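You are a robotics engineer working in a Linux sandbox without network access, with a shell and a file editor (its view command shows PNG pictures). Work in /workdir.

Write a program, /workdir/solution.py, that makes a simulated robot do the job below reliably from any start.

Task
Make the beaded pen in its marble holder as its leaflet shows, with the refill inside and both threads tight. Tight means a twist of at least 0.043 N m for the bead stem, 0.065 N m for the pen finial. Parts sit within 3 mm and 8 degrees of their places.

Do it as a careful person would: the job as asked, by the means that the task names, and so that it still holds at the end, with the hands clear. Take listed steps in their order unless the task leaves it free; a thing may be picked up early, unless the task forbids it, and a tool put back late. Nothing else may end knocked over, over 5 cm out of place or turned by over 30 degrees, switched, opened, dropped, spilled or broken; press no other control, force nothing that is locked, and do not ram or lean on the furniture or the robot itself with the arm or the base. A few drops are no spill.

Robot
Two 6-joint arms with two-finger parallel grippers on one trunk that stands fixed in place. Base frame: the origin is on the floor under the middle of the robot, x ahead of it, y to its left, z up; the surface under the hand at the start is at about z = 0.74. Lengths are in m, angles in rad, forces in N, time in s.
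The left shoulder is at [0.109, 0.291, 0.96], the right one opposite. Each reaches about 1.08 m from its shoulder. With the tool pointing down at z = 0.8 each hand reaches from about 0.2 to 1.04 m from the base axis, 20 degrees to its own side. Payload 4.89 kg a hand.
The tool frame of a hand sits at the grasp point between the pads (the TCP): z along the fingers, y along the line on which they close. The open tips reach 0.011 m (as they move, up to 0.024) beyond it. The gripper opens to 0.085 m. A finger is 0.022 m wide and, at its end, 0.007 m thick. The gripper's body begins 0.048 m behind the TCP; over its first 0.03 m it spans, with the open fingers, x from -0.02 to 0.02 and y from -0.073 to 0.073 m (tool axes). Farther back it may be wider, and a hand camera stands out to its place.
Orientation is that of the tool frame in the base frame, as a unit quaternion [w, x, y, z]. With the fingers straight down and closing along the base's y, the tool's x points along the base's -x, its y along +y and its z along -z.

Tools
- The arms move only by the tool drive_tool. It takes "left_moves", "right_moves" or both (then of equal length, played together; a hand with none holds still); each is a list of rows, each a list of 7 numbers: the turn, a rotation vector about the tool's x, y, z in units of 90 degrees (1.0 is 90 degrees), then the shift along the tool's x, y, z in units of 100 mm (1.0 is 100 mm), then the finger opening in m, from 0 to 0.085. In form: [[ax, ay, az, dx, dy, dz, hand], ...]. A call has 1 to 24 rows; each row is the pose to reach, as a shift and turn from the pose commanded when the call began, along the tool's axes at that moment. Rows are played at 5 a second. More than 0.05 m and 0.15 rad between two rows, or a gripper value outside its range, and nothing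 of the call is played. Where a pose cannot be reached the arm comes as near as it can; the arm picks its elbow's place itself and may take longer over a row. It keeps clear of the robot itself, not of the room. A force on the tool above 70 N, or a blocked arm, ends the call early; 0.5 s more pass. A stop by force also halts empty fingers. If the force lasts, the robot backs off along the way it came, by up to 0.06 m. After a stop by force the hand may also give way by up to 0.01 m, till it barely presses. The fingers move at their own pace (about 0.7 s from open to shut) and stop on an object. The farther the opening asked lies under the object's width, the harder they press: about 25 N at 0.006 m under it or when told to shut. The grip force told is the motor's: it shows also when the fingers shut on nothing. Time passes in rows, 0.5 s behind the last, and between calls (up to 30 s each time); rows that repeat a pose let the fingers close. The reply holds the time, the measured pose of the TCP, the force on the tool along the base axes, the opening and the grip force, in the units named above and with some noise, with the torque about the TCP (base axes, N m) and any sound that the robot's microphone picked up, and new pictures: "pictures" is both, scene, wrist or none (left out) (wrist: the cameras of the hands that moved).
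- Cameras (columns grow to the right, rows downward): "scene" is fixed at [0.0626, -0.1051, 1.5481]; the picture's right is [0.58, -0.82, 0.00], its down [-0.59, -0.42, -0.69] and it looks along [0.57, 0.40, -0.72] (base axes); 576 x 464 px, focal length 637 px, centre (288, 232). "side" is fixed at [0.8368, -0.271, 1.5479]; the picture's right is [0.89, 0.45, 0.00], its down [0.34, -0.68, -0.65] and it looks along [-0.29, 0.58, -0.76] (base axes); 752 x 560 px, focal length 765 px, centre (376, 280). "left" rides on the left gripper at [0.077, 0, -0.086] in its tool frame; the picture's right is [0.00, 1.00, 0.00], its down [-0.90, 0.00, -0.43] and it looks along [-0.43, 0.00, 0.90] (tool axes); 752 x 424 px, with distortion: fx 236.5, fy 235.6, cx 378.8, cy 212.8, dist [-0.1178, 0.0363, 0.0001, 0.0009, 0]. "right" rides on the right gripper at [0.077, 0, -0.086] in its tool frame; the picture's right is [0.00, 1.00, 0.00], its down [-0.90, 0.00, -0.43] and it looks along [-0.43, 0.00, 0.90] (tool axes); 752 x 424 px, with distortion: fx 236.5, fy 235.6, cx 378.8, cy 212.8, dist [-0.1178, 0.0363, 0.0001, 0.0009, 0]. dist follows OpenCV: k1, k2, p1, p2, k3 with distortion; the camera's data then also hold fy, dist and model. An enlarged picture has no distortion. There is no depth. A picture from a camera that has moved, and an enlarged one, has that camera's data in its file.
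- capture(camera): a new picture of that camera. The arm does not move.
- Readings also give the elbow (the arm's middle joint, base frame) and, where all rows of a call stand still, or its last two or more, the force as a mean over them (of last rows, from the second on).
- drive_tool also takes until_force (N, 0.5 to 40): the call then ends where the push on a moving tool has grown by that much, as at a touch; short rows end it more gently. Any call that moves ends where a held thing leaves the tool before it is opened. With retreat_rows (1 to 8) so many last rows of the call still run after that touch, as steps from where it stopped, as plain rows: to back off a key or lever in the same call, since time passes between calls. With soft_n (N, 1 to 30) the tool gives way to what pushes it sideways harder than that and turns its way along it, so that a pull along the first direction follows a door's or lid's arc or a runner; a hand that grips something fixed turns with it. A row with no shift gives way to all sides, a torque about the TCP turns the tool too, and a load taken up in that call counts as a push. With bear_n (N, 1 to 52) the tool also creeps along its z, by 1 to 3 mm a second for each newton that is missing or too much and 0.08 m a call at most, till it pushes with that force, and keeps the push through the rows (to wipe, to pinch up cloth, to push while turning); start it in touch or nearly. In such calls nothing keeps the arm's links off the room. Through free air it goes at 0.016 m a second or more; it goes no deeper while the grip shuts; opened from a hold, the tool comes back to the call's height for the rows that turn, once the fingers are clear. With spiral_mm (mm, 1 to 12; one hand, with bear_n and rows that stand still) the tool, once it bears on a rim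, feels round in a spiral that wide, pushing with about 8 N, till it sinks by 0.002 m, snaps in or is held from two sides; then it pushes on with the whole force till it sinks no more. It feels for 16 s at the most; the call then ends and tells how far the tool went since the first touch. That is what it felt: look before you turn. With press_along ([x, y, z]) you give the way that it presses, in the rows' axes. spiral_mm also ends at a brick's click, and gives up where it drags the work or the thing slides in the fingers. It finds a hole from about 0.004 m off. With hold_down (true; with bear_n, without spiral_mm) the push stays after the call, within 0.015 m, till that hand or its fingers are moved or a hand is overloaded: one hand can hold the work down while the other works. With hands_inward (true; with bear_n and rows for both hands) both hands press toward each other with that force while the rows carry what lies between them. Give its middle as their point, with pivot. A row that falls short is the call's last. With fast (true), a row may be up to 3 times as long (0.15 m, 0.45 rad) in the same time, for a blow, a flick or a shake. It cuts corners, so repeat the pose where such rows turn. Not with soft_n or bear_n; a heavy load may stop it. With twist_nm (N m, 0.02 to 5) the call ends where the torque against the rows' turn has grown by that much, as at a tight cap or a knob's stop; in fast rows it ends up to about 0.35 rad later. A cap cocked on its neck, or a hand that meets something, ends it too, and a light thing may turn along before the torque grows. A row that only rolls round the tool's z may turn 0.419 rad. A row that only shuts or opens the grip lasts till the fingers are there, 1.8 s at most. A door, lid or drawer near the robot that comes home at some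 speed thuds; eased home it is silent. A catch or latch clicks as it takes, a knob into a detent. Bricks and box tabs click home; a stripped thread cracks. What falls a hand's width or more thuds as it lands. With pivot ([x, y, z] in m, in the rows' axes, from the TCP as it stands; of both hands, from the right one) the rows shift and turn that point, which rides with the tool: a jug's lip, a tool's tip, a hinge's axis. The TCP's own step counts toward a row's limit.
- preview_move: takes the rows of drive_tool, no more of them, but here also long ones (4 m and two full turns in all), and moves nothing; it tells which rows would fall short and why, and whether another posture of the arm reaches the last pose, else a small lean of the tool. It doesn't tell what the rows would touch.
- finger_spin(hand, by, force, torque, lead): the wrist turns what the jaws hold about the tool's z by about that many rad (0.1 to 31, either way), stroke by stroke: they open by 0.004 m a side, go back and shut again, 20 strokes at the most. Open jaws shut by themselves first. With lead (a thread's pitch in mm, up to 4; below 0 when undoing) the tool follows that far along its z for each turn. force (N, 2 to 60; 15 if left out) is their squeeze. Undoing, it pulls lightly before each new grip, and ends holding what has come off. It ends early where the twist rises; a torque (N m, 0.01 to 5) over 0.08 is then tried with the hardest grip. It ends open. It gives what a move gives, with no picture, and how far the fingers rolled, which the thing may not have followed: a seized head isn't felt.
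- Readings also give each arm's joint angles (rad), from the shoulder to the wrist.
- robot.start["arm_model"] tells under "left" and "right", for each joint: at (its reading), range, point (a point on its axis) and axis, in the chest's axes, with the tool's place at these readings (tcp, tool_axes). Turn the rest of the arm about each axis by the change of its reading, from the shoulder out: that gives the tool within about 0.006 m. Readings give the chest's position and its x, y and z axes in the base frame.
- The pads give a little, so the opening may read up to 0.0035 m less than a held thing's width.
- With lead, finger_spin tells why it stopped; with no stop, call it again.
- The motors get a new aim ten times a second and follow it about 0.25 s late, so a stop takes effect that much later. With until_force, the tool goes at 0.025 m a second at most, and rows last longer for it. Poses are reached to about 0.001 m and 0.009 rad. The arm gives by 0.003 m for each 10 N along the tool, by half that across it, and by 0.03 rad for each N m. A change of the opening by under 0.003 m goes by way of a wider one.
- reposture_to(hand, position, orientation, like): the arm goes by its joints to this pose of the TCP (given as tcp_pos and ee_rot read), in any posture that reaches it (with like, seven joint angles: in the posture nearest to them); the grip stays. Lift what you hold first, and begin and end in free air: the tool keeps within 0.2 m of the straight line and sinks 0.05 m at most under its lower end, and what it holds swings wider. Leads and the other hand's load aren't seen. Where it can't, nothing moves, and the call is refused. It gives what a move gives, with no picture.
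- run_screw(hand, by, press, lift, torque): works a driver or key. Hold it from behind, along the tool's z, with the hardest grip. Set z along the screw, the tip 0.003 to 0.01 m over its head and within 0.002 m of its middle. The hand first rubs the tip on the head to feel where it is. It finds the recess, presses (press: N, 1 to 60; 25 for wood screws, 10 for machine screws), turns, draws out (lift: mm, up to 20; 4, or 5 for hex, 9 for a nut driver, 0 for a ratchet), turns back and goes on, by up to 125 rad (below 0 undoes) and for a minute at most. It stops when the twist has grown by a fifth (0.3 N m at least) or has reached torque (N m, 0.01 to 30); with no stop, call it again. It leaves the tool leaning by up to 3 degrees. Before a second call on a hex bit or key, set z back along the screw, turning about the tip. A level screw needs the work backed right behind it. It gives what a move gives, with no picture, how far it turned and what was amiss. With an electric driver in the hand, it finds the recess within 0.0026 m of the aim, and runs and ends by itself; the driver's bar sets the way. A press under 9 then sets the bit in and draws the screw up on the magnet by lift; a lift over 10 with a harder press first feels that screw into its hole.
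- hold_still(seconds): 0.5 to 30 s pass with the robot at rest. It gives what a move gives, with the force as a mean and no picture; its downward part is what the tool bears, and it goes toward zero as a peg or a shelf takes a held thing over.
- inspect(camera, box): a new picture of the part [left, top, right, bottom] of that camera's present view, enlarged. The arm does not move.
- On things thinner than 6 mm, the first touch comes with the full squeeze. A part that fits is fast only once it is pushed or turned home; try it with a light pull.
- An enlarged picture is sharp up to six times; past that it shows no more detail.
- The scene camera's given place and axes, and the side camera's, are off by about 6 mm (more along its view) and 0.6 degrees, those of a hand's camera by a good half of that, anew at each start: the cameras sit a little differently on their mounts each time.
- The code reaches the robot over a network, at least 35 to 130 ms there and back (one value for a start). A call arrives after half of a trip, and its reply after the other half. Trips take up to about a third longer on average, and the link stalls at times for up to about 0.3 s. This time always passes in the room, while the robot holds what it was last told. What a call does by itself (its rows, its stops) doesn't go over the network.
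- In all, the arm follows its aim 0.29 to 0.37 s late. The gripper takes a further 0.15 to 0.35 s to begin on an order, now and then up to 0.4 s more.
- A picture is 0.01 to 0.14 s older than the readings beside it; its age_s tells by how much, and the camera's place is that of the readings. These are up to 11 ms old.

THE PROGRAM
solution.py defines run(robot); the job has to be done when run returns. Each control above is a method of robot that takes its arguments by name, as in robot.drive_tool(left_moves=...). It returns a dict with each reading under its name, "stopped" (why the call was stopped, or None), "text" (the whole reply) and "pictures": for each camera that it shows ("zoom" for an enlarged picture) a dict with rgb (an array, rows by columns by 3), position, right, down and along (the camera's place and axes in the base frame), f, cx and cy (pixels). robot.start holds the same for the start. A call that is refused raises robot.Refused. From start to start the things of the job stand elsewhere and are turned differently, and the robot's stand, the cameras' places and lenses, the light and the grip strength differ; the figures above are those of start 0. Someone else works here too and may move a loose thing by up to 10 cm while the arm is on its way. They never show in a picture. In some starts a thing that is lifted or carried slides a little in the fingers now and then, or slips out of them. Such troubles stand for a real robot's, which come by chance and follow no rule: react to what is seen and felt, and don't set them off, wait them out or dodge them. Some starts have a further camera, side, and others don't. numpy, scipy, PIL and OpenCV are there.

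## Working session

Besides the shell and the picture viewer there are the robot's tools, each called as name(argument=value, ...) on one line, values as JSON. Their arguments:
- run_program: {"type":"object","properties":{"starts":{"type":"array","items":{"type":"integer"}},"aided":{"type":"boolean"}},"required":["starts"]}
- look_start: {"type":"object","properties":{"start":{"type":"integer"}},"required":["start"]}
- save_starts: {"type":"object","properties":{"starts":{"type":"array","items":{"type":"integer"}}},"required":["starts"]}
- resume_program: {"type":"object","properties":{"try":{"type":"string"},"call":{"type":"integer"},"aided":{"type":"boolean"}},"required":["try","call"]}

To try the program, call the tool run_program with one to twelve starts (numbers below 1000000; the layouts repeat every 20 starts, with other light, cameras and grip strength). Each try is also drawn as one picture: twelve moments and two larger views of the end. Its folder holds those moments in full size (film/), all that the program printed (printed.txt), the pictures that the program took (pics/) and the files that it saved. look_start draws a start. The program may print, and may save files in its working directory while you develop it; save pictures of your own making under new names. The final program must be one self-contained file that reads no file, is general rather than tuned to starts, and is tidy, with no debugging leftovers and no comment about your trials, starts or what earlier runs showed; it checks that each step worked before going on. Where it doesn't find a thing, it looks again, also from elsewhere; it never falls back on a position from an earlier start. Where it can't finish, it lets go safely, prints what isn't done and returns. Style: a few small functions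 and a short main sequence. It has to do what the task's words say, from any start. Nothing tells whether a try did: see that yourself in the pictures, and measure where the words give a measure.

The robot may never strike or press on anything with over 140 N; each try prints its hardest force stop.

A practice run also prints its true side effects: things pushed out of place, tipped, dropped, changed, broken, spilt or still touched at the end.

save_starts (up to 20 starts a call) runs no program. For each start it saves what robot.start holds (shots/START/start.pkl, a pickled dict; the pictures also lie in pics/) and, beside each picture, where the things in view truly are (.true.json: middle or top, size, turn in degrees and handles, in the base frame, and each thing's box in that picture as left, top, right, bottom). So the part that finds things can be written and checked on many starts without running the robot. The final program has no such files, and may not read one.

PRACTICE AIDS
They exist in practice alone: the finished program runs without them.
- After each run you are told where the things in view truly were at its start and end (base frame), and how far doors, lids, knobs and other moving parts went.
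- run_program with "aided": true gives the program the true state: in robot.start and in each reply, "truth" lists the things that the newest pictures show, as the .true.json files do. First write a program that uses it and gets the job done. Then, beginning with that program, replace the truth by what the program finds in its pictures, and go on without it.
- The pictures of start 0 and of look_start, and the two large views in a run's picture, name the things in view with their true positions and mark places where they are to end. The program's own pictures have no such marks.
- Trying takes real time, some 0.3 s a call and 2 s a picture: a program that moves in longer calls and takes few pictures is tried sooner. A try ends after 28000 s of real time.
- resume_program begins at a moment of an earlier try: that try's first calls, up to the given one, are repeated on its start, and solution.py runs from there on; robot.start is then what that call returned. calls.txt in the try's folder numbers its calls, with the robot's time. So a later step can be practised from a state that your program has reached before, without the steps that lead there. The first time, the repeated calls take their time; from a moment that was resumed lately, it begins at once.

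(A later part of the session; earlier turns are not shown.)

run_program(starts=[1,2,3,4], aided=true)

```text
start 1: the program ran to its end; ended at 468 s after 325 calls; force stops 0; side effects: none; picture: runs/015_start1/film.png
truly, at the start (base frame, m): pen barrel middle [0.806, 0.345, 0.783], turned -80.0 degrees; ink refill middle [0.762, 0.337, 0.777], turned -80.0 degrees; brass spacer bead middle [0.601, 0.225, 0.744], turned 148.0 degrees; teal clay bead middle [0.806, 0.114, 0.745], turned 64.0 degrees; pink clay bead middle [0.649, 0.341, 0.746], turned -75.0 degrees; daisy clay bead middle [0.656, 0.202, 0.748], turned 88.0 degrees; purple clay bead middle [0.606, 0.395, 0.746], turned -38.0 degrees; white clay bead middle [0.85, 0.25, 0.745], turned -127.0 degrees; brass spacer bead middle [0.678, 0.072, 0.744], turned 122.0 degrees; bead stem middle [0.718, 0.33, 0.818], turned -80.0 degrees; pen finial middle [0.838, 0.205, 0.747], turned 173.0 degrees; earring box middle [0.625, -0.058, 0.749], turned -86.0 degrees; pendant box middle [0.735, -0.058, 0.749], turned -86.0 degrees; pink mailer left inner wall middle [0.643, -0.143, 0.741], turned to -0.0 degrees (shut 90.0, open 0.0); pink mailer left wall top middle [0.643, -0.174, 0.741], turned to -0.0 degrees (shut 90.0, open 0.0); pink mailer left front ear middle [0.565, -0.214, 0.741], turned to -0.0 degrees (shut 90.0, open 0.0)
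truly, at the end (base frame, m): pen barrel middle [0.736, 0.231, 0.785], turned -83.0 degrees; ink refill middle [0.736, 0.231, 0.786], turned -77.0 degrees; brass spacer bead middle [0.739, 0.234, 0.908], turned 57.0 degrees; teal clay bead middle [0.738, 0.232, 0.849], turned -27.0 degrees; pink clay bead middle [0.738, 0.232, 0.86], turned -162.0 degrees; daisy clay bead middle [0.739, 0.233, 0.874], turned 5.0 degrees; purple clay bead middle [0.739, 0.233, 0.888], turned -128.0 degrees; white clay bead middle [0.739, 0.234, 0.899], turned 141.0 degrees; brass spacer bead middle [0.738, 0.232, 0.84], turned 59.0 degrees; bead stem middle [0.738, 0.233, 0.869], turned 59.0 degrees; pen finial middle [0.739, 0.234, 0.92], turned 13.0 degrees; marble pen holder middle [0.736, 0.231, 0.761], turned -90.0 degrees; pen parts block middle [0.762, 0.337, 0.757], turned -80.0 degrees; pink mailer left front ear middle [0.565, -0.214, 0.741], turned to -0.0 degrees (shut 90.0, open 0.0); pink mailer left outer wall middle [0.643, -0.205, 0.741], turned to -0.0 degrees (shut 90.0, open 0.0); pink mailer left wall top middle [0.643, -0.174, 0.741], turned to -0.0 degrees (shut 90.0, open 0.0)
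truly, parts that move: pink mailer left inner wall turns from 90 (shut) to 0 (open) degrees: -0 at the start, -0 to -0 on the way, -0 at the end; pink mailer left wall top turns from 90 (shut) to 0 (open) degrees: -0 at the start, -0 to -0 on the way, -0 at the end; pink mailer left front ear turns from 90 (shut) to 0 (open) degrees: -0 at the start, -0 to -0 on the way, -0 at the end; pink mailer left outer wall turns from 90 (shut) to 0 (open) degrees: -0 at the start, -0 to -0 on the way, -0 at the end; pink mailer front wall turns from 90 (shut) to 0 (open) degrees: 0 at the start, 0 to 0 on the way, 0 at the end
Done.
sim 468 s, real 1091 s, 72 pictures

start 2: the program ran to its end; ended at 24 s after 16 calls; force stops 0; side effects: none; picture: runs/015_start2/film.png
truly, at the start (base frame, m): pen barrel middle [0.798, 0.332, 0.783], turned -93.0 degrees; ink refill middle [0.754, 0.334, 0.777], turned -93.0 degrees; brass spacer bead middle [0.764, 0.188, 0.744], turned -82.0 degrees; teal clay bead middle [0.898, 0.096, 0.745], turned -131.0 degrees; pink clay bead middle [0.728, 0.059, 0.746], turned 1.0 degrees; daisy clay bead middle [0.655, 0.188, 0.748], turned 96.0 degrees; purple clay bead middle [0.887, 0.478, 0.746], turned -36.0 degrees; white clay bead middle [0.917, 0.186, 0.745], turned -151.0 degrees; brass spacer bead middle [0.821, 0.041, 0.744], turned 47.0 degrees; bead stem middle [0.709, 0.337, 0.818], turned -93.0 degrees; pen finial middle [0.767, 0.253, 0.747], turned 148.0 degrees; earring box middle [0.725, -0.058, 0.749], turned -86.0 degrees; pink mailer left inner wall middle [0.743, -0.143, 0.741], turned to -0.0 degrees (shut 90.0, open 0.0); pink mailer left front ear middle [0.665, -0.215, 0.741], turned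 to -0.0 degrees (shut 90.0, open 0.0); pink mailer left wall top middle [0.743, -0.174, 0.741], turned to -0.0 degrees (shut 90.0, open 0.0); pink mailer left outer wall middle [0.743, -0.205, 0.741], turned to -0.0 degrees (shut 90.0, open 0.0)
truly, at the end (base frame, m): pen barrel middle [0.798, 0.332, 0.783], turned -93.0 degrees; ink refill middle [0.754, 0.334, 0.777], turned -93.0 degrees; brass spacer bead middle [0.764, 0.188, 0.744], turned -82.0 degrees; teal clay bead middle [0.898, 0.096, 0.745], turned -131.0 degrees; pink clay bead middle [0.728, 0.059, 0.746], turned 1.0 degrees; daisy clay bead middle [0.655, 0.188, 0.748], turned 96.0 degrees; purple clay bead middle [0.887, 0.478, 0.746], turned -36.0 degrees; white clay bead middle [0.917, 0.186, 0.745], turned -151.0 degrees; brass spacer bead middle [0.821, 0.041, 0.744], turned 47.0 degrees; bead stem middle [0.709, 0.337, 0.818], turned -93.0 degrees; pen finial middle [0.767, 0.253, 0.747], turned 148.0 degrees; pink mailer left front ear middle [0.665, -0.215, 0.741], turned to -0.0 degrees (shut 90.0, open 0.0); pink mailer front wall middle [0.663, -0.315, 0.741], turned to 0.0 degrees (shut 90.0, open 0.0); marble pen holder middle [0.835, 0.23, 0.761], turned -90.0 degrees; pink mailer left outer wall middle [0.743, -0.205, 0.741], turned to -0.0 degrees (shut 90.0, open 0.0); pink mailer left wall top middle [0.743, -0.174, 0.741], turned to -0.0 degrees (shut 90.0, open 0.0)
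truly, parts that move: pink mailer left inner wall turns from 90 (shut) to 0 (open) degrees: -0 at the start, -0 to -0 on the way, -0 at the end; pink mailer left front ear turns from 90 (shut) to 0 (open) degrees: -0 at the start, -0 to -0 on the way, -0 at the end; pink mailer left wall top turns from 90 (shut) to 0 (open) degrees: -0 at the start, -0 to -0 on the way, -0 at the end; pink mailer left outer wall turns from 90 (shut) to 0 (open) degrees: -0 at the start, -0 to -0 on the way, -0 at the end; pink mailer front wall turns from 90 (shut) to 0 (open) degrees: 0 at the start, 0 to 0 on the way, 0 at the end
Not done: the left hand was stopped on its way
sim 24 s, real 35 s, 7 pictures

start 3: the program ran to its end; ended at 546 s after 362 calls; force stops 0; side effects: none; picture: runs/015_start3/film.png
truly, at the start (base frame, m): pen barrel middle [0.543, 0.4, 0.783], turned -98.0 degrees; ink refill middle [0.499, 0.406, 0.777], turned -98.0 degrees; brass spacer bead middle [0.416, 0.219, 0.744], turned -3.0 degrees; teal clay bead middle [0.411, 0.285, 0.745], turned -141.0 degrees; pink clay bead middle [0.344, 0.299, 0.746], turned -96.0 degrees; daisy clay bead middle [0.593, 0.333, 0.748], turned 43.0 degrees; purple clay bead middle [0.592, 0.113, 0.746], turned 86.0 degrees; white clay bead middle [0.535, 0.045, 0.745], turned 168.0 degrees; brass spacer bead middle [0.438, 0.152, 0.744], turned -55.0 degrees; bead stem middle [0.454, 0.412, 0.818], turned -98.0 degrees; pen finial middle [0.451, 0.062, 0.747], turned -102.0 degrees; pen parts block middle [0.499, 0.406, 0.757], turned -98.0 degrees; pendant box middle [0.535, -0.058, 0.749], turned -86.0 degrees; pen leaflet middle [0.772, 0.343, 0.873], turned -102.0 degrees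; earring box middle [0.425, -0.058, 0.749], turned -86.0 degrees; pink mailer left lid wing middle [0.603, -0.221, 0.741], turned to 0.0 degrees (shut 90.0, open 0.0)
truly, at the end (base frame, m): pen barrel middle [0.536, 0.23, 0.785], turned -108.0 degrees; ink refill middle [0.537, 0.23, 0.786], turned -99.0 degrees; brass spacer bead middle [0.537, 0.23, 0.84], turned -74.0 degrees; teal clay bead middle [0.537, 0.23, 0.849], turned 128.0 degrees; pink clay bead middle [0.536, 0.23, 0.86], turned 48.0 degrees; daisy clay bead middle [0.537, 0.231, 0.874], turned -42.0 degrees; purple clay bead middle [0.537, 0.231, 0.888], turned 3.0 degrees; white clay bead middle [0.537, 0.231, 0.899], turned 84.0 degrees; brass spacer bead middle [0.537, 0.231, 0.908], turned -131.0 degrees; bead stem middle [0.536, 0.23, 0.869], turned 14.0 degrees; pen finial middle [0.537, 0.231, 0.92], turned -1.0 degrees; pink mailer left back ear middle [0.521, -0.214, 0.741], turned to 0.0 degrees (shut 90.0, open 0.0); pink mailer left lid wing middle [0.603, -0.221, 0.741], turned to 0.0 degrees (shut 90.0, open 0.0); pink mailer lid middle [0.602, -0.315, 0.741], turned to -0.0 degrees (shut 90.0, open 0.0); pink mailer left outer wall middle [0.443, -0.205, 0.741], turned to -0.0 degrees (shut 90.0, open 0.0); pink mailer left wall top middle [0.443, -0.174, 0.741], turned to -0.0 degrees (shut 90.0, open 0.0)
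truly, parts that move: pink mailer left lid wing turns from 90 (shut) to 0 (open) degrees: 0 at the start, 0 to 0 on the way, 0 at the end; pink mailer left back ear turns from 90 (shut) to 0 (open) degrees: 0 at the start, 0 to 0 on the way, 0 at the end; pink mailer back wall turns from 90 (shut) to 0 (open) degrees: -0 at the start, -0 to -0 on the way, -0 at the end; pink mailer lid turns from 90 (shut) to 0 (open) degrees: -0 at the start, -0 to -0 on the way, -0 at the end; pink mailer left outer wall turns from 90 (shut) to 0 (open) degrees: -0 at the start, -0 to -0 on the way, -0 at the end; pink mailer left inner wall turns from 90 (shut) to 0 (open) degrees: -0 at the start, -0 to -0 on the way, -0 at the end; pink mailer left wall top turns from 90 (shut) to 0 (open) degrees: -0 at the start, -0 to -0 on the way, -0 at the end
Not done: the finial is not found
sim 546 s, real 1197 s, 87 pictures

start 4: the program ran to its end; ended at 526 s after 361 calls; force stops 0; side effects: none; picture: runs/015_start4/film.png
truly, at the start (base frame, m): pen barrel middle [0.657, 0.398, 0.783], turned -102.0 degrees; ink refill middle [0.613, 0.408, 0.777], turned -102.0 degrees; brass spacer bead middle [0.682, 0.063, 0.744], turned 147.0 degrees; teal clay bead middle [0.548, 0.271, 0.745], turned 50.0 degrees; pink clay bead middle [0.735, 0.172, 0.746], turned 121.0 degrees; daisy clay bead middle [0.49, 0.144, 0.748], turned 94.0 degrees; purple clay bead middle [0.661, 0.029, 0.746], turned 4.0 degrees; white clay bead middle [0.48, 0.282, 0.745], turned 179.0 degrees; brass spacer bead middle [0.572, 0.18, 0.744], turned 12.0 degrees; bead stem middle [0.569, 0.417, 0.818], turned -102.0 degrees; pen finial middle [0.551, 0.122, 0.747],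 turned -45.0 degrees; earring box middle [0.525, -0.058, 0.749], turned -86.0 degrees; pendant box middle [0.635, -0.058, 0.749], turned -86.0 degrees; pen parts block middle [0.613, 0.407, 0.757], turned -102.0 degrees; pink mailer left inner wall middle [0.543, -0.143, 0.741], turned to -0.0 degrees (shut 90.0, open 0.0); marble pen holder middle [0.635, 0.23, 0.761], turned -90.0 degrees
truly, at the end (base frame, m): pen barrel middle [0.636, 0.23, 0.785], turned -114.0 degrees; ink refill middle [0.636, 0.229, 0.786], turned -109.0 degrees; brass spacer bead middle [0.637, 0.23, 0.84], turned -96.0 degrees; teal clay bead middle [0.637, 0.231, 0.849], turned -28.0 degrees; pink clay bead middle [0.637, 0.23, 0.86], turned 38.0 degrees; daisy clay bead middle [0.637, 0.231, 0.874], turned 16.0 degrees; purple clay bead middle [0.637, 0.231, 0.888], turned -78.0 degrees; white clay bead middle [0.638, 0.231, 0.899], turned -112.0 degrees; brass spacer bead middle [0.638, 0.231, 0.908], turned -73.0 degrees; bead stem middle [0.637, 0.23, 0.869], turned 12.0 degrees; pen finial middle [0.638, 0.23, 0.92], turned 97.0 degrees; earring box middle [0.525, -0.058, 0.749], turned -86.0 degrees; pink mailer left inner wall middle [0.543, -0.143, 0.741], turned to -0.0 degrees (shut 90.0, open 0.0); pink mailer left wall top middle [0.543, -0.174, 0.741], turned to -0.0 degrees (shut 90.0, open 0.0); pendant box middle [0.635, -0.058, 0.749], turned -86.0 degrees; pink mailer left outer wall middle [0.543, -0.205, 0.741], turned to -0.0 degrees (shut 90.0, open 0.0)
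truly, parts that move: pink mailer left inner wall turns from 90 (shut) to 0 (open) degrees: -0 at the start, -0 to -0 on the way, -0 at the end; pink mailer left outer wall turns from 90 (shut) to 0 (open) degrees: -0 at the start, -0 to -0 on the way, -0 at the end; pink mailer left wall top turns from 90 (shut) to 0 (open) degrees: -0 at the start, -0 to -0 on the way, -0 at the end; pink mailer left back ear turns from 90 (shut) to 0 (open) degrees: 0 at the start, 0 to 0 on the way, 0 at the end; pink mailer left front ear turns from 90 (shut) to 0 (open) degrees: -0 at the start, -0 to -0 on the way, -0 at the end
Not done: the finial is not found
sim 526 s, real 1131 s, 87 pictures
```

```bash
cd /workdir && ls && ls runs | tail -20 && cat build.sh && wc -l src/*
```

```text
build.sh
dev
mont.py
pics
runs
shots
solution.py
src
start0
006_start0
007_start0
008_start0
009_start0
010_start101
010_start102
010_start103
010_start107
010_start110
010_start114
010_start116
010_start119
011_start0
012_start0
013_start0
014_start0
015_start1
015_start2
015_start3
015_start4
#!/bin/bash
# usage: build.sh [final | extra.py]
cd /workdir
if [ "$1" = final ]; then cat src/[a-y]_*.py > solution.py; else cat src/[a-y]_*.py $1 src/z_dev.py > solution.py; fi
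python3 -c "import ast;ast.parse(open('solution.py').read())" && wc -l solution.py
   93 src/a_head.py
  150 src/b_vision.py
  114 src/c_survey.py
  110 src/d_hand.py
  382 src/e_job.py
   69 src/z_dev.py
  918 total
```

```bash
cd /workdir && cat src/a_head.py src/b_vision.py src/c_survey.py
```

```text
"""Makes the beaded pen in its marble holder.

The left hand fetches every part and finds it with its own camera, by matching the part's
outline to the picture. The right hand holds the barrel while a thread is turned.
"""
from collections import namedtuple

import cv2
import numpy as np
from scipy import ndimage
from scipy.optimize import least_squares
from scipy.spatial.distance import cdist
from scipy.spatial.transform import Rotation

X, Y, Z = np.eye(3)

# Heights above the floor, in m.
TABLE = 0.740
BLOCK_TOP = TABLE + 0.034
PEN_HINGE = TABLE + 0.031
HOLDER_TOP = TABLE + 0.042
BARREL_TOP = TABLE + 0.084
COLLAR_TOP = TABLE + 0.096
ROD_TOP = TABLE + 0.180
TRAVEL = ROD_TOP + 0.045
OPEN = 0.03

# A part is a solid of revolution: convex bodies and sharp rings, as (radius, height) over its foot.
# Its tint is its colour against the table's: log red/green, log blue/green, log brightness.
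Part = namedtuple('Part', 'name bodies rings tint', defaults=[(), None])
Pose = namedtuple('Pose', 'foot axis')


def rounded(radius, height, corner, lower_corner):
    turns = np.linspace(0, np.pi / 2, 6)
    return ([(radius - lower_corner * (1 - np.sin(t)), lower_corner * (1 - np.cos(t))) for t in turns]
            + [(radius - corner * (1 - np.cos(t)), height - corner * (1 - np.sin(t))) for t in turns])


def bead(name, radius, height, corner, tint):
    return Part(name + ' bead', [rounded(radius, height, corner, corner)], [(0.0032, height)], tint)


BRASS = bead('brass', 0.0064, 0.008, 0.0007, (0.2, -0.58, -0.2))
TEAL = bead('teal', 0.0076, 0.010, 0.0024, (-0.62, 0.0, -0.4))
PINK = bead('pink', 0.0084, 0.012, 0.0030, (0.73, 0.43, -0.15))
DAISY = bead('daisy', 0.0097, 0.016, 0.0043, (0.0, 0.05, -0.8))
PURPLE = bead('purple', 0.0084, 0.012, 0.0030, (0.21, 0.69, -0.3))
WHITE = bead('white', 0.0076, 0.010, 0.0024, (0.0, 0.0, 0.3))
FINIAL = Part('finial', [rounded(0.0070, 0.014, 0.0068, 0.0005)], [], (0.0, 0.0, -0.15))
BEADS = [BRASS, TEAL, PINK, DAISY, PURPLE, WHITE, BRASS]
SMALL_PARTS = [BRASS, TEAL, PINK, DAISY, PURPLE, WHITE, FINIAL]
BARREL = Part('barrel', [[(0.0008, 0), (0.0059, 0.016), (0.0059, 0.078)]], [(0.0059, 0.078), (0.0047, 0.078)])
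REFILL = Part('refill', [[(0.0005, 0), (0.003, 0.009), (0.003, 0.046)],
                         [(0.003, 0.046), (0.003, 0.054), (0.002, 0.055)]])
STEM = Part('stem', [[(0.0064, 0.007), (0.0064, 0.019)], [(0.0014, 0.019), (0.0014, 0.101), (0.0004, 0.103)]],
            [(0.0064, 0.019)])
HOLDER = Part('holder', [], [(0.0063, 0.0405), (0.0078, 0.042)])


class Failed(Exception):
    """The job can't go on."""


def unit(v):
    return v / np.linalg.norm(v, axis=-1, keepdims=True)


def height(part):
    return max(h for body in (*part.bodies, part.rings) for _, h in body)


def radius(part):
    return max(r for body in (*part.bodies, part.rings) for r, _ in body)


def top_of(part, pose):
    return pose.foot + height(part) * pose.axis


def at_height(point, z):
    return np.array([point[0], point[1], z])


def turn(vector):
    return Rotation.from_rotvec(vector).as_matrix()


def downward(yaw, tilt=0.0):
    """Orientation of a hand that points down, tipped about the line on which it closes."""
    return turn(yaw * Z) @ np.diag([-1.0, 1.0, -1.0]) @ turn(tilt * Y)


# ---------------------------------------------------------------- pictures

def slopes(rgb, blur):
    """Colour slopes along the columns and the rows, relative to the local brightness."""
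    soft = cv2.GaussianBlur(np.log(rgb.astype(np.float32) + 15), (0, 0), blur)
    return cv2.Sobel(soft, -1, 1, 0) * (blur / 8), cv2.Sobel(soft, -1, 0, 1) * (blur / 8)


def crossing(gx, gy, nx, ny):
    """How strongly the colour changes along the direction n, and not across it."""
    return np.maximum(np.linalg.norm(gx * nx + gy * ny, axis=-1) - np.linalg.norm(gx * ny - gy * nx, axis=-1), 0)


class View:
    """A picture of a hand's camera, with the camera's place corrected by the error of its mount."""

    def __init__(self, picture, hand_pos, hand_rot, mount):
        self.rgb, self.hand_pos, self.hand_rot = picture['rgb'], hand_pos, hand_rot
        self.focal = np.array([picture['f'], picture.get('fy', picture['f'])])
        self.centre = np.array([picture['cx'], picture['cy']]) - 0.5
        self.bend = picture.get('dist', [0, 0])[:2]
        self.given = Rotation.from_matrix([picture['right'], picture['down'], picture['along']]).as_matrix()
        self.slopes = {}
        self.remount(mount)

    def remount(self, mount):
        self.pos = self.hand_pos + mount[:3] @ self.given
        self.axes = turn(mount[3:]) @ self.given

    def project(self, points):
        local = (points - self.pos) @ self.axes.T
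        flat = local[..., :2] / np.maximum(local[..., 2:], 1e-3)
        r2 = (flat * flat).sum(-1, keepdims=True)
        return flat * (1 + self.bend[0] * r2 + self.bend[1] * r2 * r2) * self.focal + self.centre

    def shows(self, pixels):
        return ((pixels > 1) & (pixels < np.array(self.rgb.shape[1::-1]) - 2)).all(-1)

    def scale(self, point):
        """Pixels per metre at that point."""
        return self.focal[0] / ((point - self.pos) @ self.axes[2])

    def colours(self, points):
        pixels = self.project(points).astype(np.float32)
        return cv2.remap(self.rgb, pixels[..., 0], pixels[..., 1], cv2.INTER_LINEAR)

    def contrast(self, pixels, normals, blur=1.0):
        """Edge strength at rows of pixels, each row with its own normal."""
        if blur not in self.slopes:
            self.slopes[blur] = slopes(self.rgb, blur)
        pixels = pixels.astype(np.float32)
        gx, gy = (cv2.remap(g, pixels[..., 0], pixels[..., 1], cv2.INTER_LINEAR) for g in self.slopes[blur])
        return crossing(gx, gy, normals[:, None, :1], normals[:, None, 1:])


def circle(centre, size, axis=Z, count=48):
    u = unit(np.cross(axis, X if abs(axis[0]) < 0.8 else Y))
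    angles = np.linspace(0, 2 * np.pi, count, endpoint=False)[:, None]
    return centre + size * (np.cos(angles) * u + np.sin(angles) * np.cross(axis, u))


def silhouette(view, body, pose, count=96):
    surface = np.concatenate([circle(pose.foot + h * pose.axis, r, pose.axis, 72) for r, h in body])
    pixels = view.project(surface)
    hull = cv2.convexHull(pixels.astype(np.float32), returnPoints=False)[:, 0]
    hull = np.r_[hull, hull[0]]
    way = np.r_[0, np.cumsum(np.linalg.norm(np.diff(pixels[hull], axis=0), axis=1))]
    stops = np.linspace(0, way[-1], count, endpoint=False)
    return np.stack([np.interp(stops, way, coordinate) for coordinate in surface[hull].T], 1)


def outline(view, part, pose, floor=0.0):
    """Points on the part's visible edges above the floor height, and their normals in the picture."""
    loops = [silhouette(view, body, pose) for body in part.bodies]
    loops += [circle(pose.foot + h * pose.axis, r, pose.axis) for r, h in part.rings]
    pixels = [view.project(loop) for loop in loops]
    along = np.concatenate([unit(np.roll(p, -1, 0) - np.roll(p, 1, 0)) for p in pixels])
    points = np.concatenate(loops)
    keep = (points[:, 2] > floor) & view.shows(np.concatenate(pixels))
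    return points[keep], along[keep, ::-1] * [1, -1]


def agreement(view, points, normals, shifts=0.0, blur=1.0):
    """For each shift of the outline, the share of it that lies on edges of the picture."""
    if len(points) < 10:
        return np.zeros(1)
    contrast = view.contrast(view.project(points[:, None] + shifts), normals, blur)
    return (contrast / (contrast + 0.015)).mean(0)


def nearest_edges(view, points, normals, reach):
    """The picture's edges within reach (pixels) of the outline, and a weight for each."""
    steps = np.linspace(-reach, reach, 25)
    pixels = view.project(points)
    contrast = view.contrast(pixels[:, None] + steps[:, None] * normals[:, None], normals)
    best = (contrast * (1 - 0.4 * (steps / reach) ** 2)).argmax(1)
    strength = contrast[np.arange(len(best)), best] * (best > 0) * (best < len(steps) - 1)
    return pixels + steps[best, None] * normals, strength / (strength + 0.015)


def search(views, part, pose, reach, floor=0.0, hinge=None):
    """The pose within reach where the part's outline agrees best with the pictures.

    The part is shifted level or, given the height of a hinge, leant so that its top shifts.
    """
    top = top_of(part, pose)
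    steps = np.linspace(-reach, reach, 2 * min(int(reach * views[0].scale(top) / 2) + 1, 45) + 1)
    shifts = np.stack(np.meshgrid(steps, steps, [0]), -1).reshape(-1, 3)

    def share(z):
        return np.ones_like(z) if hinge is None else (z - hinge) / (top[2] - hinge)

    total = 0
    for view in views:
        points, normals = outline(view, part, pose, floor)
        total = total + agreement(view, points, normals, share(points[:, 2:, None]) * shifts, 1.5)
    foot = pose.foot + share(pose.foot[2]) * shifts[total.argmax()]
    return Pose(foot, unit(top + shifts[total.argmax()] - foot))


def refine(views, part, pose, floor=0.0, rise=0.0, lean=0.0):
    """Fits the pose to the edges; it may also rise (m) and lean (rad) by about so much. Gives pose and score."""
    give = np.array([0.003, 0.003, rise, lean, lean, lean])
    middle, change = pose.foot + pose.axis * height(part) / 2, np.zeros(6)

    def moved(points, change):
        return (points - middle) @ turn(change[3:] * give[3:]).T + middle + change[:3] * give[:3]

    def posed(change):
        return Pose(moved(pose.foot, change), turn(change[3:] * give[3:]) @ pose.axis)

    for reach in (3, 2):
        pairs = []
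        for view in views:
            points, normals = outline(view, part, posed(change), floor)
            if len(points):
                at_rest = (points - middle - change[:3] * give[:3]) @ turn(change[3:] * give[3:]) + middle
                pairs.append((view, at_rest, normals, *nearest_edges(view, points, normals, reach)))
        change = least_squares(lambda c: np.concatenate([c] + [
            ((view.project(moved(points, c)) - edges) * normals).sum(1) * weights
            for view, points, normals, edges, weights in pairs]), change, loss='soft_l1', f_scale=reach / 5).x
    pose = posed(change)
    return pose, np.mean([agreement(view, *outline(view, part, pose, floor))[0] for view in views])


def locate(views, part, pose, reach, floor=0.0, hinge=None, rise=0.0, lean=0.0):
    """Where the part is, near the given pose, and how well its outline agrees there (0 to 1)."""
    return refine(views, part, search(views, part, pose, reach, floor, hinge), floor, rise, lean)


# ---------------------------------------------------------------- the table from above

Sighting = namedtuple('Sighting', 'place tint merit')


def tint(colour, table_colour):
    red, green, blue = np.log((np.asarray(colour, float) + 15) / (table_colour + 15.0))
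    return np.array([red - green, blue - green, (red + green + blue) / 3])


def tint_gap(part, seen):
    return np.linalg.norm((seen - part.tint) * [1, 1, 0.6])


class Survey:
    """A map of the table at 1 mm a cell, made from one picture from high up."""

    def __init__(self, view):
        self.view = view
        steps = np.arange(-450, 451) * 1e-3
        self.cells = np.stack(np.broadcast_arrays(view.pos[0] + steps[:, None], view.pos[1] + steps, 0.0), -1)
        self.image = view.colours(self.cells + (TABLE + 0.007) * Z)
        seen = view.shows(view.project(self.cells + TABLE * Z))
        plain = seen & (np.sqrt(sum(g * g for g in slopes(self.image, 1.0)).sum(-1)) < 0.022)
        patches, _ = ndimage.label(ndimage.binary_opening(plain, np.ones((5, 5))))
        light = self.image.min(-1) > 0.75 * np.percentile(self.image[seen].min(-1), 80)
        self.bare = patches == np.bincount(patches[light & (patches > 0)]).argmax()
        self.table_colour = np.median(self.image[self.bare], 0)
        self.depth = np.where(seen, 1e-3 * ndimage.distance_transform_edt(seen & ~self.bare), 0)
        self.sightings = self.small_things()

    def place(self, cell, z):
        return self.cells[tuple(cell)] + z * Z

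    def share_bare(self, cell, size):
        around = np.round(circle(np.r_[cell, 0], size)[:, :2]).astype(int).clip(0, len(self.bare) - 1)
        return self.bare[tuple(around.T)].mean()

    @staticmethod
    def discs(image, sizes, count):
        """The cells that look most like the middle of a disc of one of these radii (mm), with their scores."""
        gx, gy = slopes(image, 1.0)
        maps = np.zeros((len(sizes),) + image.shape[:2], np.float32)
        for angle in np.linspace(0, np.pi, 12, endpoint=False):
            nx, ny = float(np.cos(angle)), float(np.sin(angle))
            contrast = crossing(gx, gy, nx, ny)
            contrast /= contrast + 0.02
            for total, size in zip(maps, sizes):
                for way in (size, -size):
                    total += cv2.warpAffine(contrast, np.float32([[1, 0, way * nx], [0, 1, way * ny]]), image.shape[1::-1])
        score = maps.max(0) / 24
        tops = np.argwhere((score == ndimage.maximum_filter(score, 15)) & (score > 0.25))
        return sorted(((score[tuple(cell)], cell) for cell in tops), key=lambda top: -top[0])[:count]

    def holder(self):
        image = self.view.colours(self.cells + (TABLE + 0.014) * Z)
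        for _, cell in self.discs(image, (39, 40.5), 8):
            inside = image[cell[0] - 25:cell[0] + 26, cell[1] - 25:cell[1] + 26].reshape(-1, 3)
            if self.share_bare(cell, 55) > 0.4 and np.abs(tint(np.median(inside, 0), self.table_colour)).max() < 0.4:
                return self.place(cell, TABLE)

    def block(self):
        """The middle of the wooden block's top and the direction of its row of parts, away from the robot."""
        shades = np.log((self.view.colours(self.cells + BLOCK_TOP * Z) + 15.0) / (self.table_colour + 15.0))
        red, green, blue = cv2.GaussianBlur(shades, (0, 0), 1.0).transpose(2, 0, 1)
        brown = (red - green > 0.15) & (green - blue > 0.05) & (green < -0.25)
        patches, _ = ndimage.label(ndimage.binary_opening(ndimage.binary_closing(brown, np.ones((5, 5))), np.ones((7, 7))))
        for number in np.nonzero(np.bincount(patches.ravel())[1:] > 4000)[0] + 1:
            middle, sides, angle = cv2.minAreaRect(np.argwhere(patches == number).astype(np.float32))
            if 45 < min(sides) < 85 and 125 < max(sides) < 175:
                angle = np.radians(angle) + (np.pi / 2 if sides[1] > sides[0] else 0)
                row = np.array([np.cos(angle), np.sin(angle), 0])
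                return self.place(np.round(middle).astype(int), BLOCK_TOP), row * np.sign(row[0] + 1e-9)

    def small_things(self):
        """Everything of a bead's size that lies on bare table."""
        found = []
        for score, cell in self.discs(self.image, (6, 7, 8, 9, 10), 200):
            share = self.share_bare(cell, 23)
            if score > 0.5 and share > 0.3:
                place = self.place(cell, TABLE)
                body = self.view.colours(circle(place + 0.008 * Z, 0.0045)[None])[0]
                around = self.view.colours(circle(place, 0.019)[None])[0]
                found.append(Sighting(place, tint(np.median(body, 0), np.median(around, 0)), score + 0.6 * share))
        return found

    def take(self, part):
        """The place of the likeliest sighting of the part, which is struck off."""
        def doubt(sighting):
            return 2 * tint_gap(part, sighting.tint) - sighting.merit

        self.sightings.sort(key=doubt)
        if self.sightings and doubt(self.sightings[0]) < -0.35:
            return self.sightings.pop(0).place

    def freest_yaw(self, place, pen):
        """The hand's yaw that leaves most room round the fingers, the gripper and the camera at that place."""
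        cells, depth = self.cells[::2, ::2, :2], self.depth[::2, ::2]
        away = np.linalg.norm(cells - place[:2], axis=-1)
        low = np.r_[cells[(depth > 0.005) & (away > 0.014) & (away < 0.07)], [pen[:2]]]
        tall = np.r_[cells[(depth > 0.045) & (away < 0.16)], [pen[:2]]]
        fingers = [(x, y, 0) for x in (-0.012, 0, 0.012) for y in (-0.028, -0.018, 0.018, 0.028)] + [(0.022, 0, 0)]
        gripper = [(x, y, 0) for x in (-0.02, 0.02) for y in np.linspace(-0.07, 0.07, 9)]
        camera = [(x, y, 0) for x in np.linspace(0.03, 0.1, 5) for y in (-0.025, 0, 0.025)]

        def room(shape, yaw, things):
            return cdist((place + np.array(shape) @ downward(yaw).T)[:, :2], things).min()

        def merit(yaw):
            return min(room(fingers, yaw, low) / 0.012, room(gripper + camera, yaw, tall) / 0.035, 1) - 0.05 * abs(yaw)

        return max(np.linspace(-2.4, 2.4, 33), key=merit)
```

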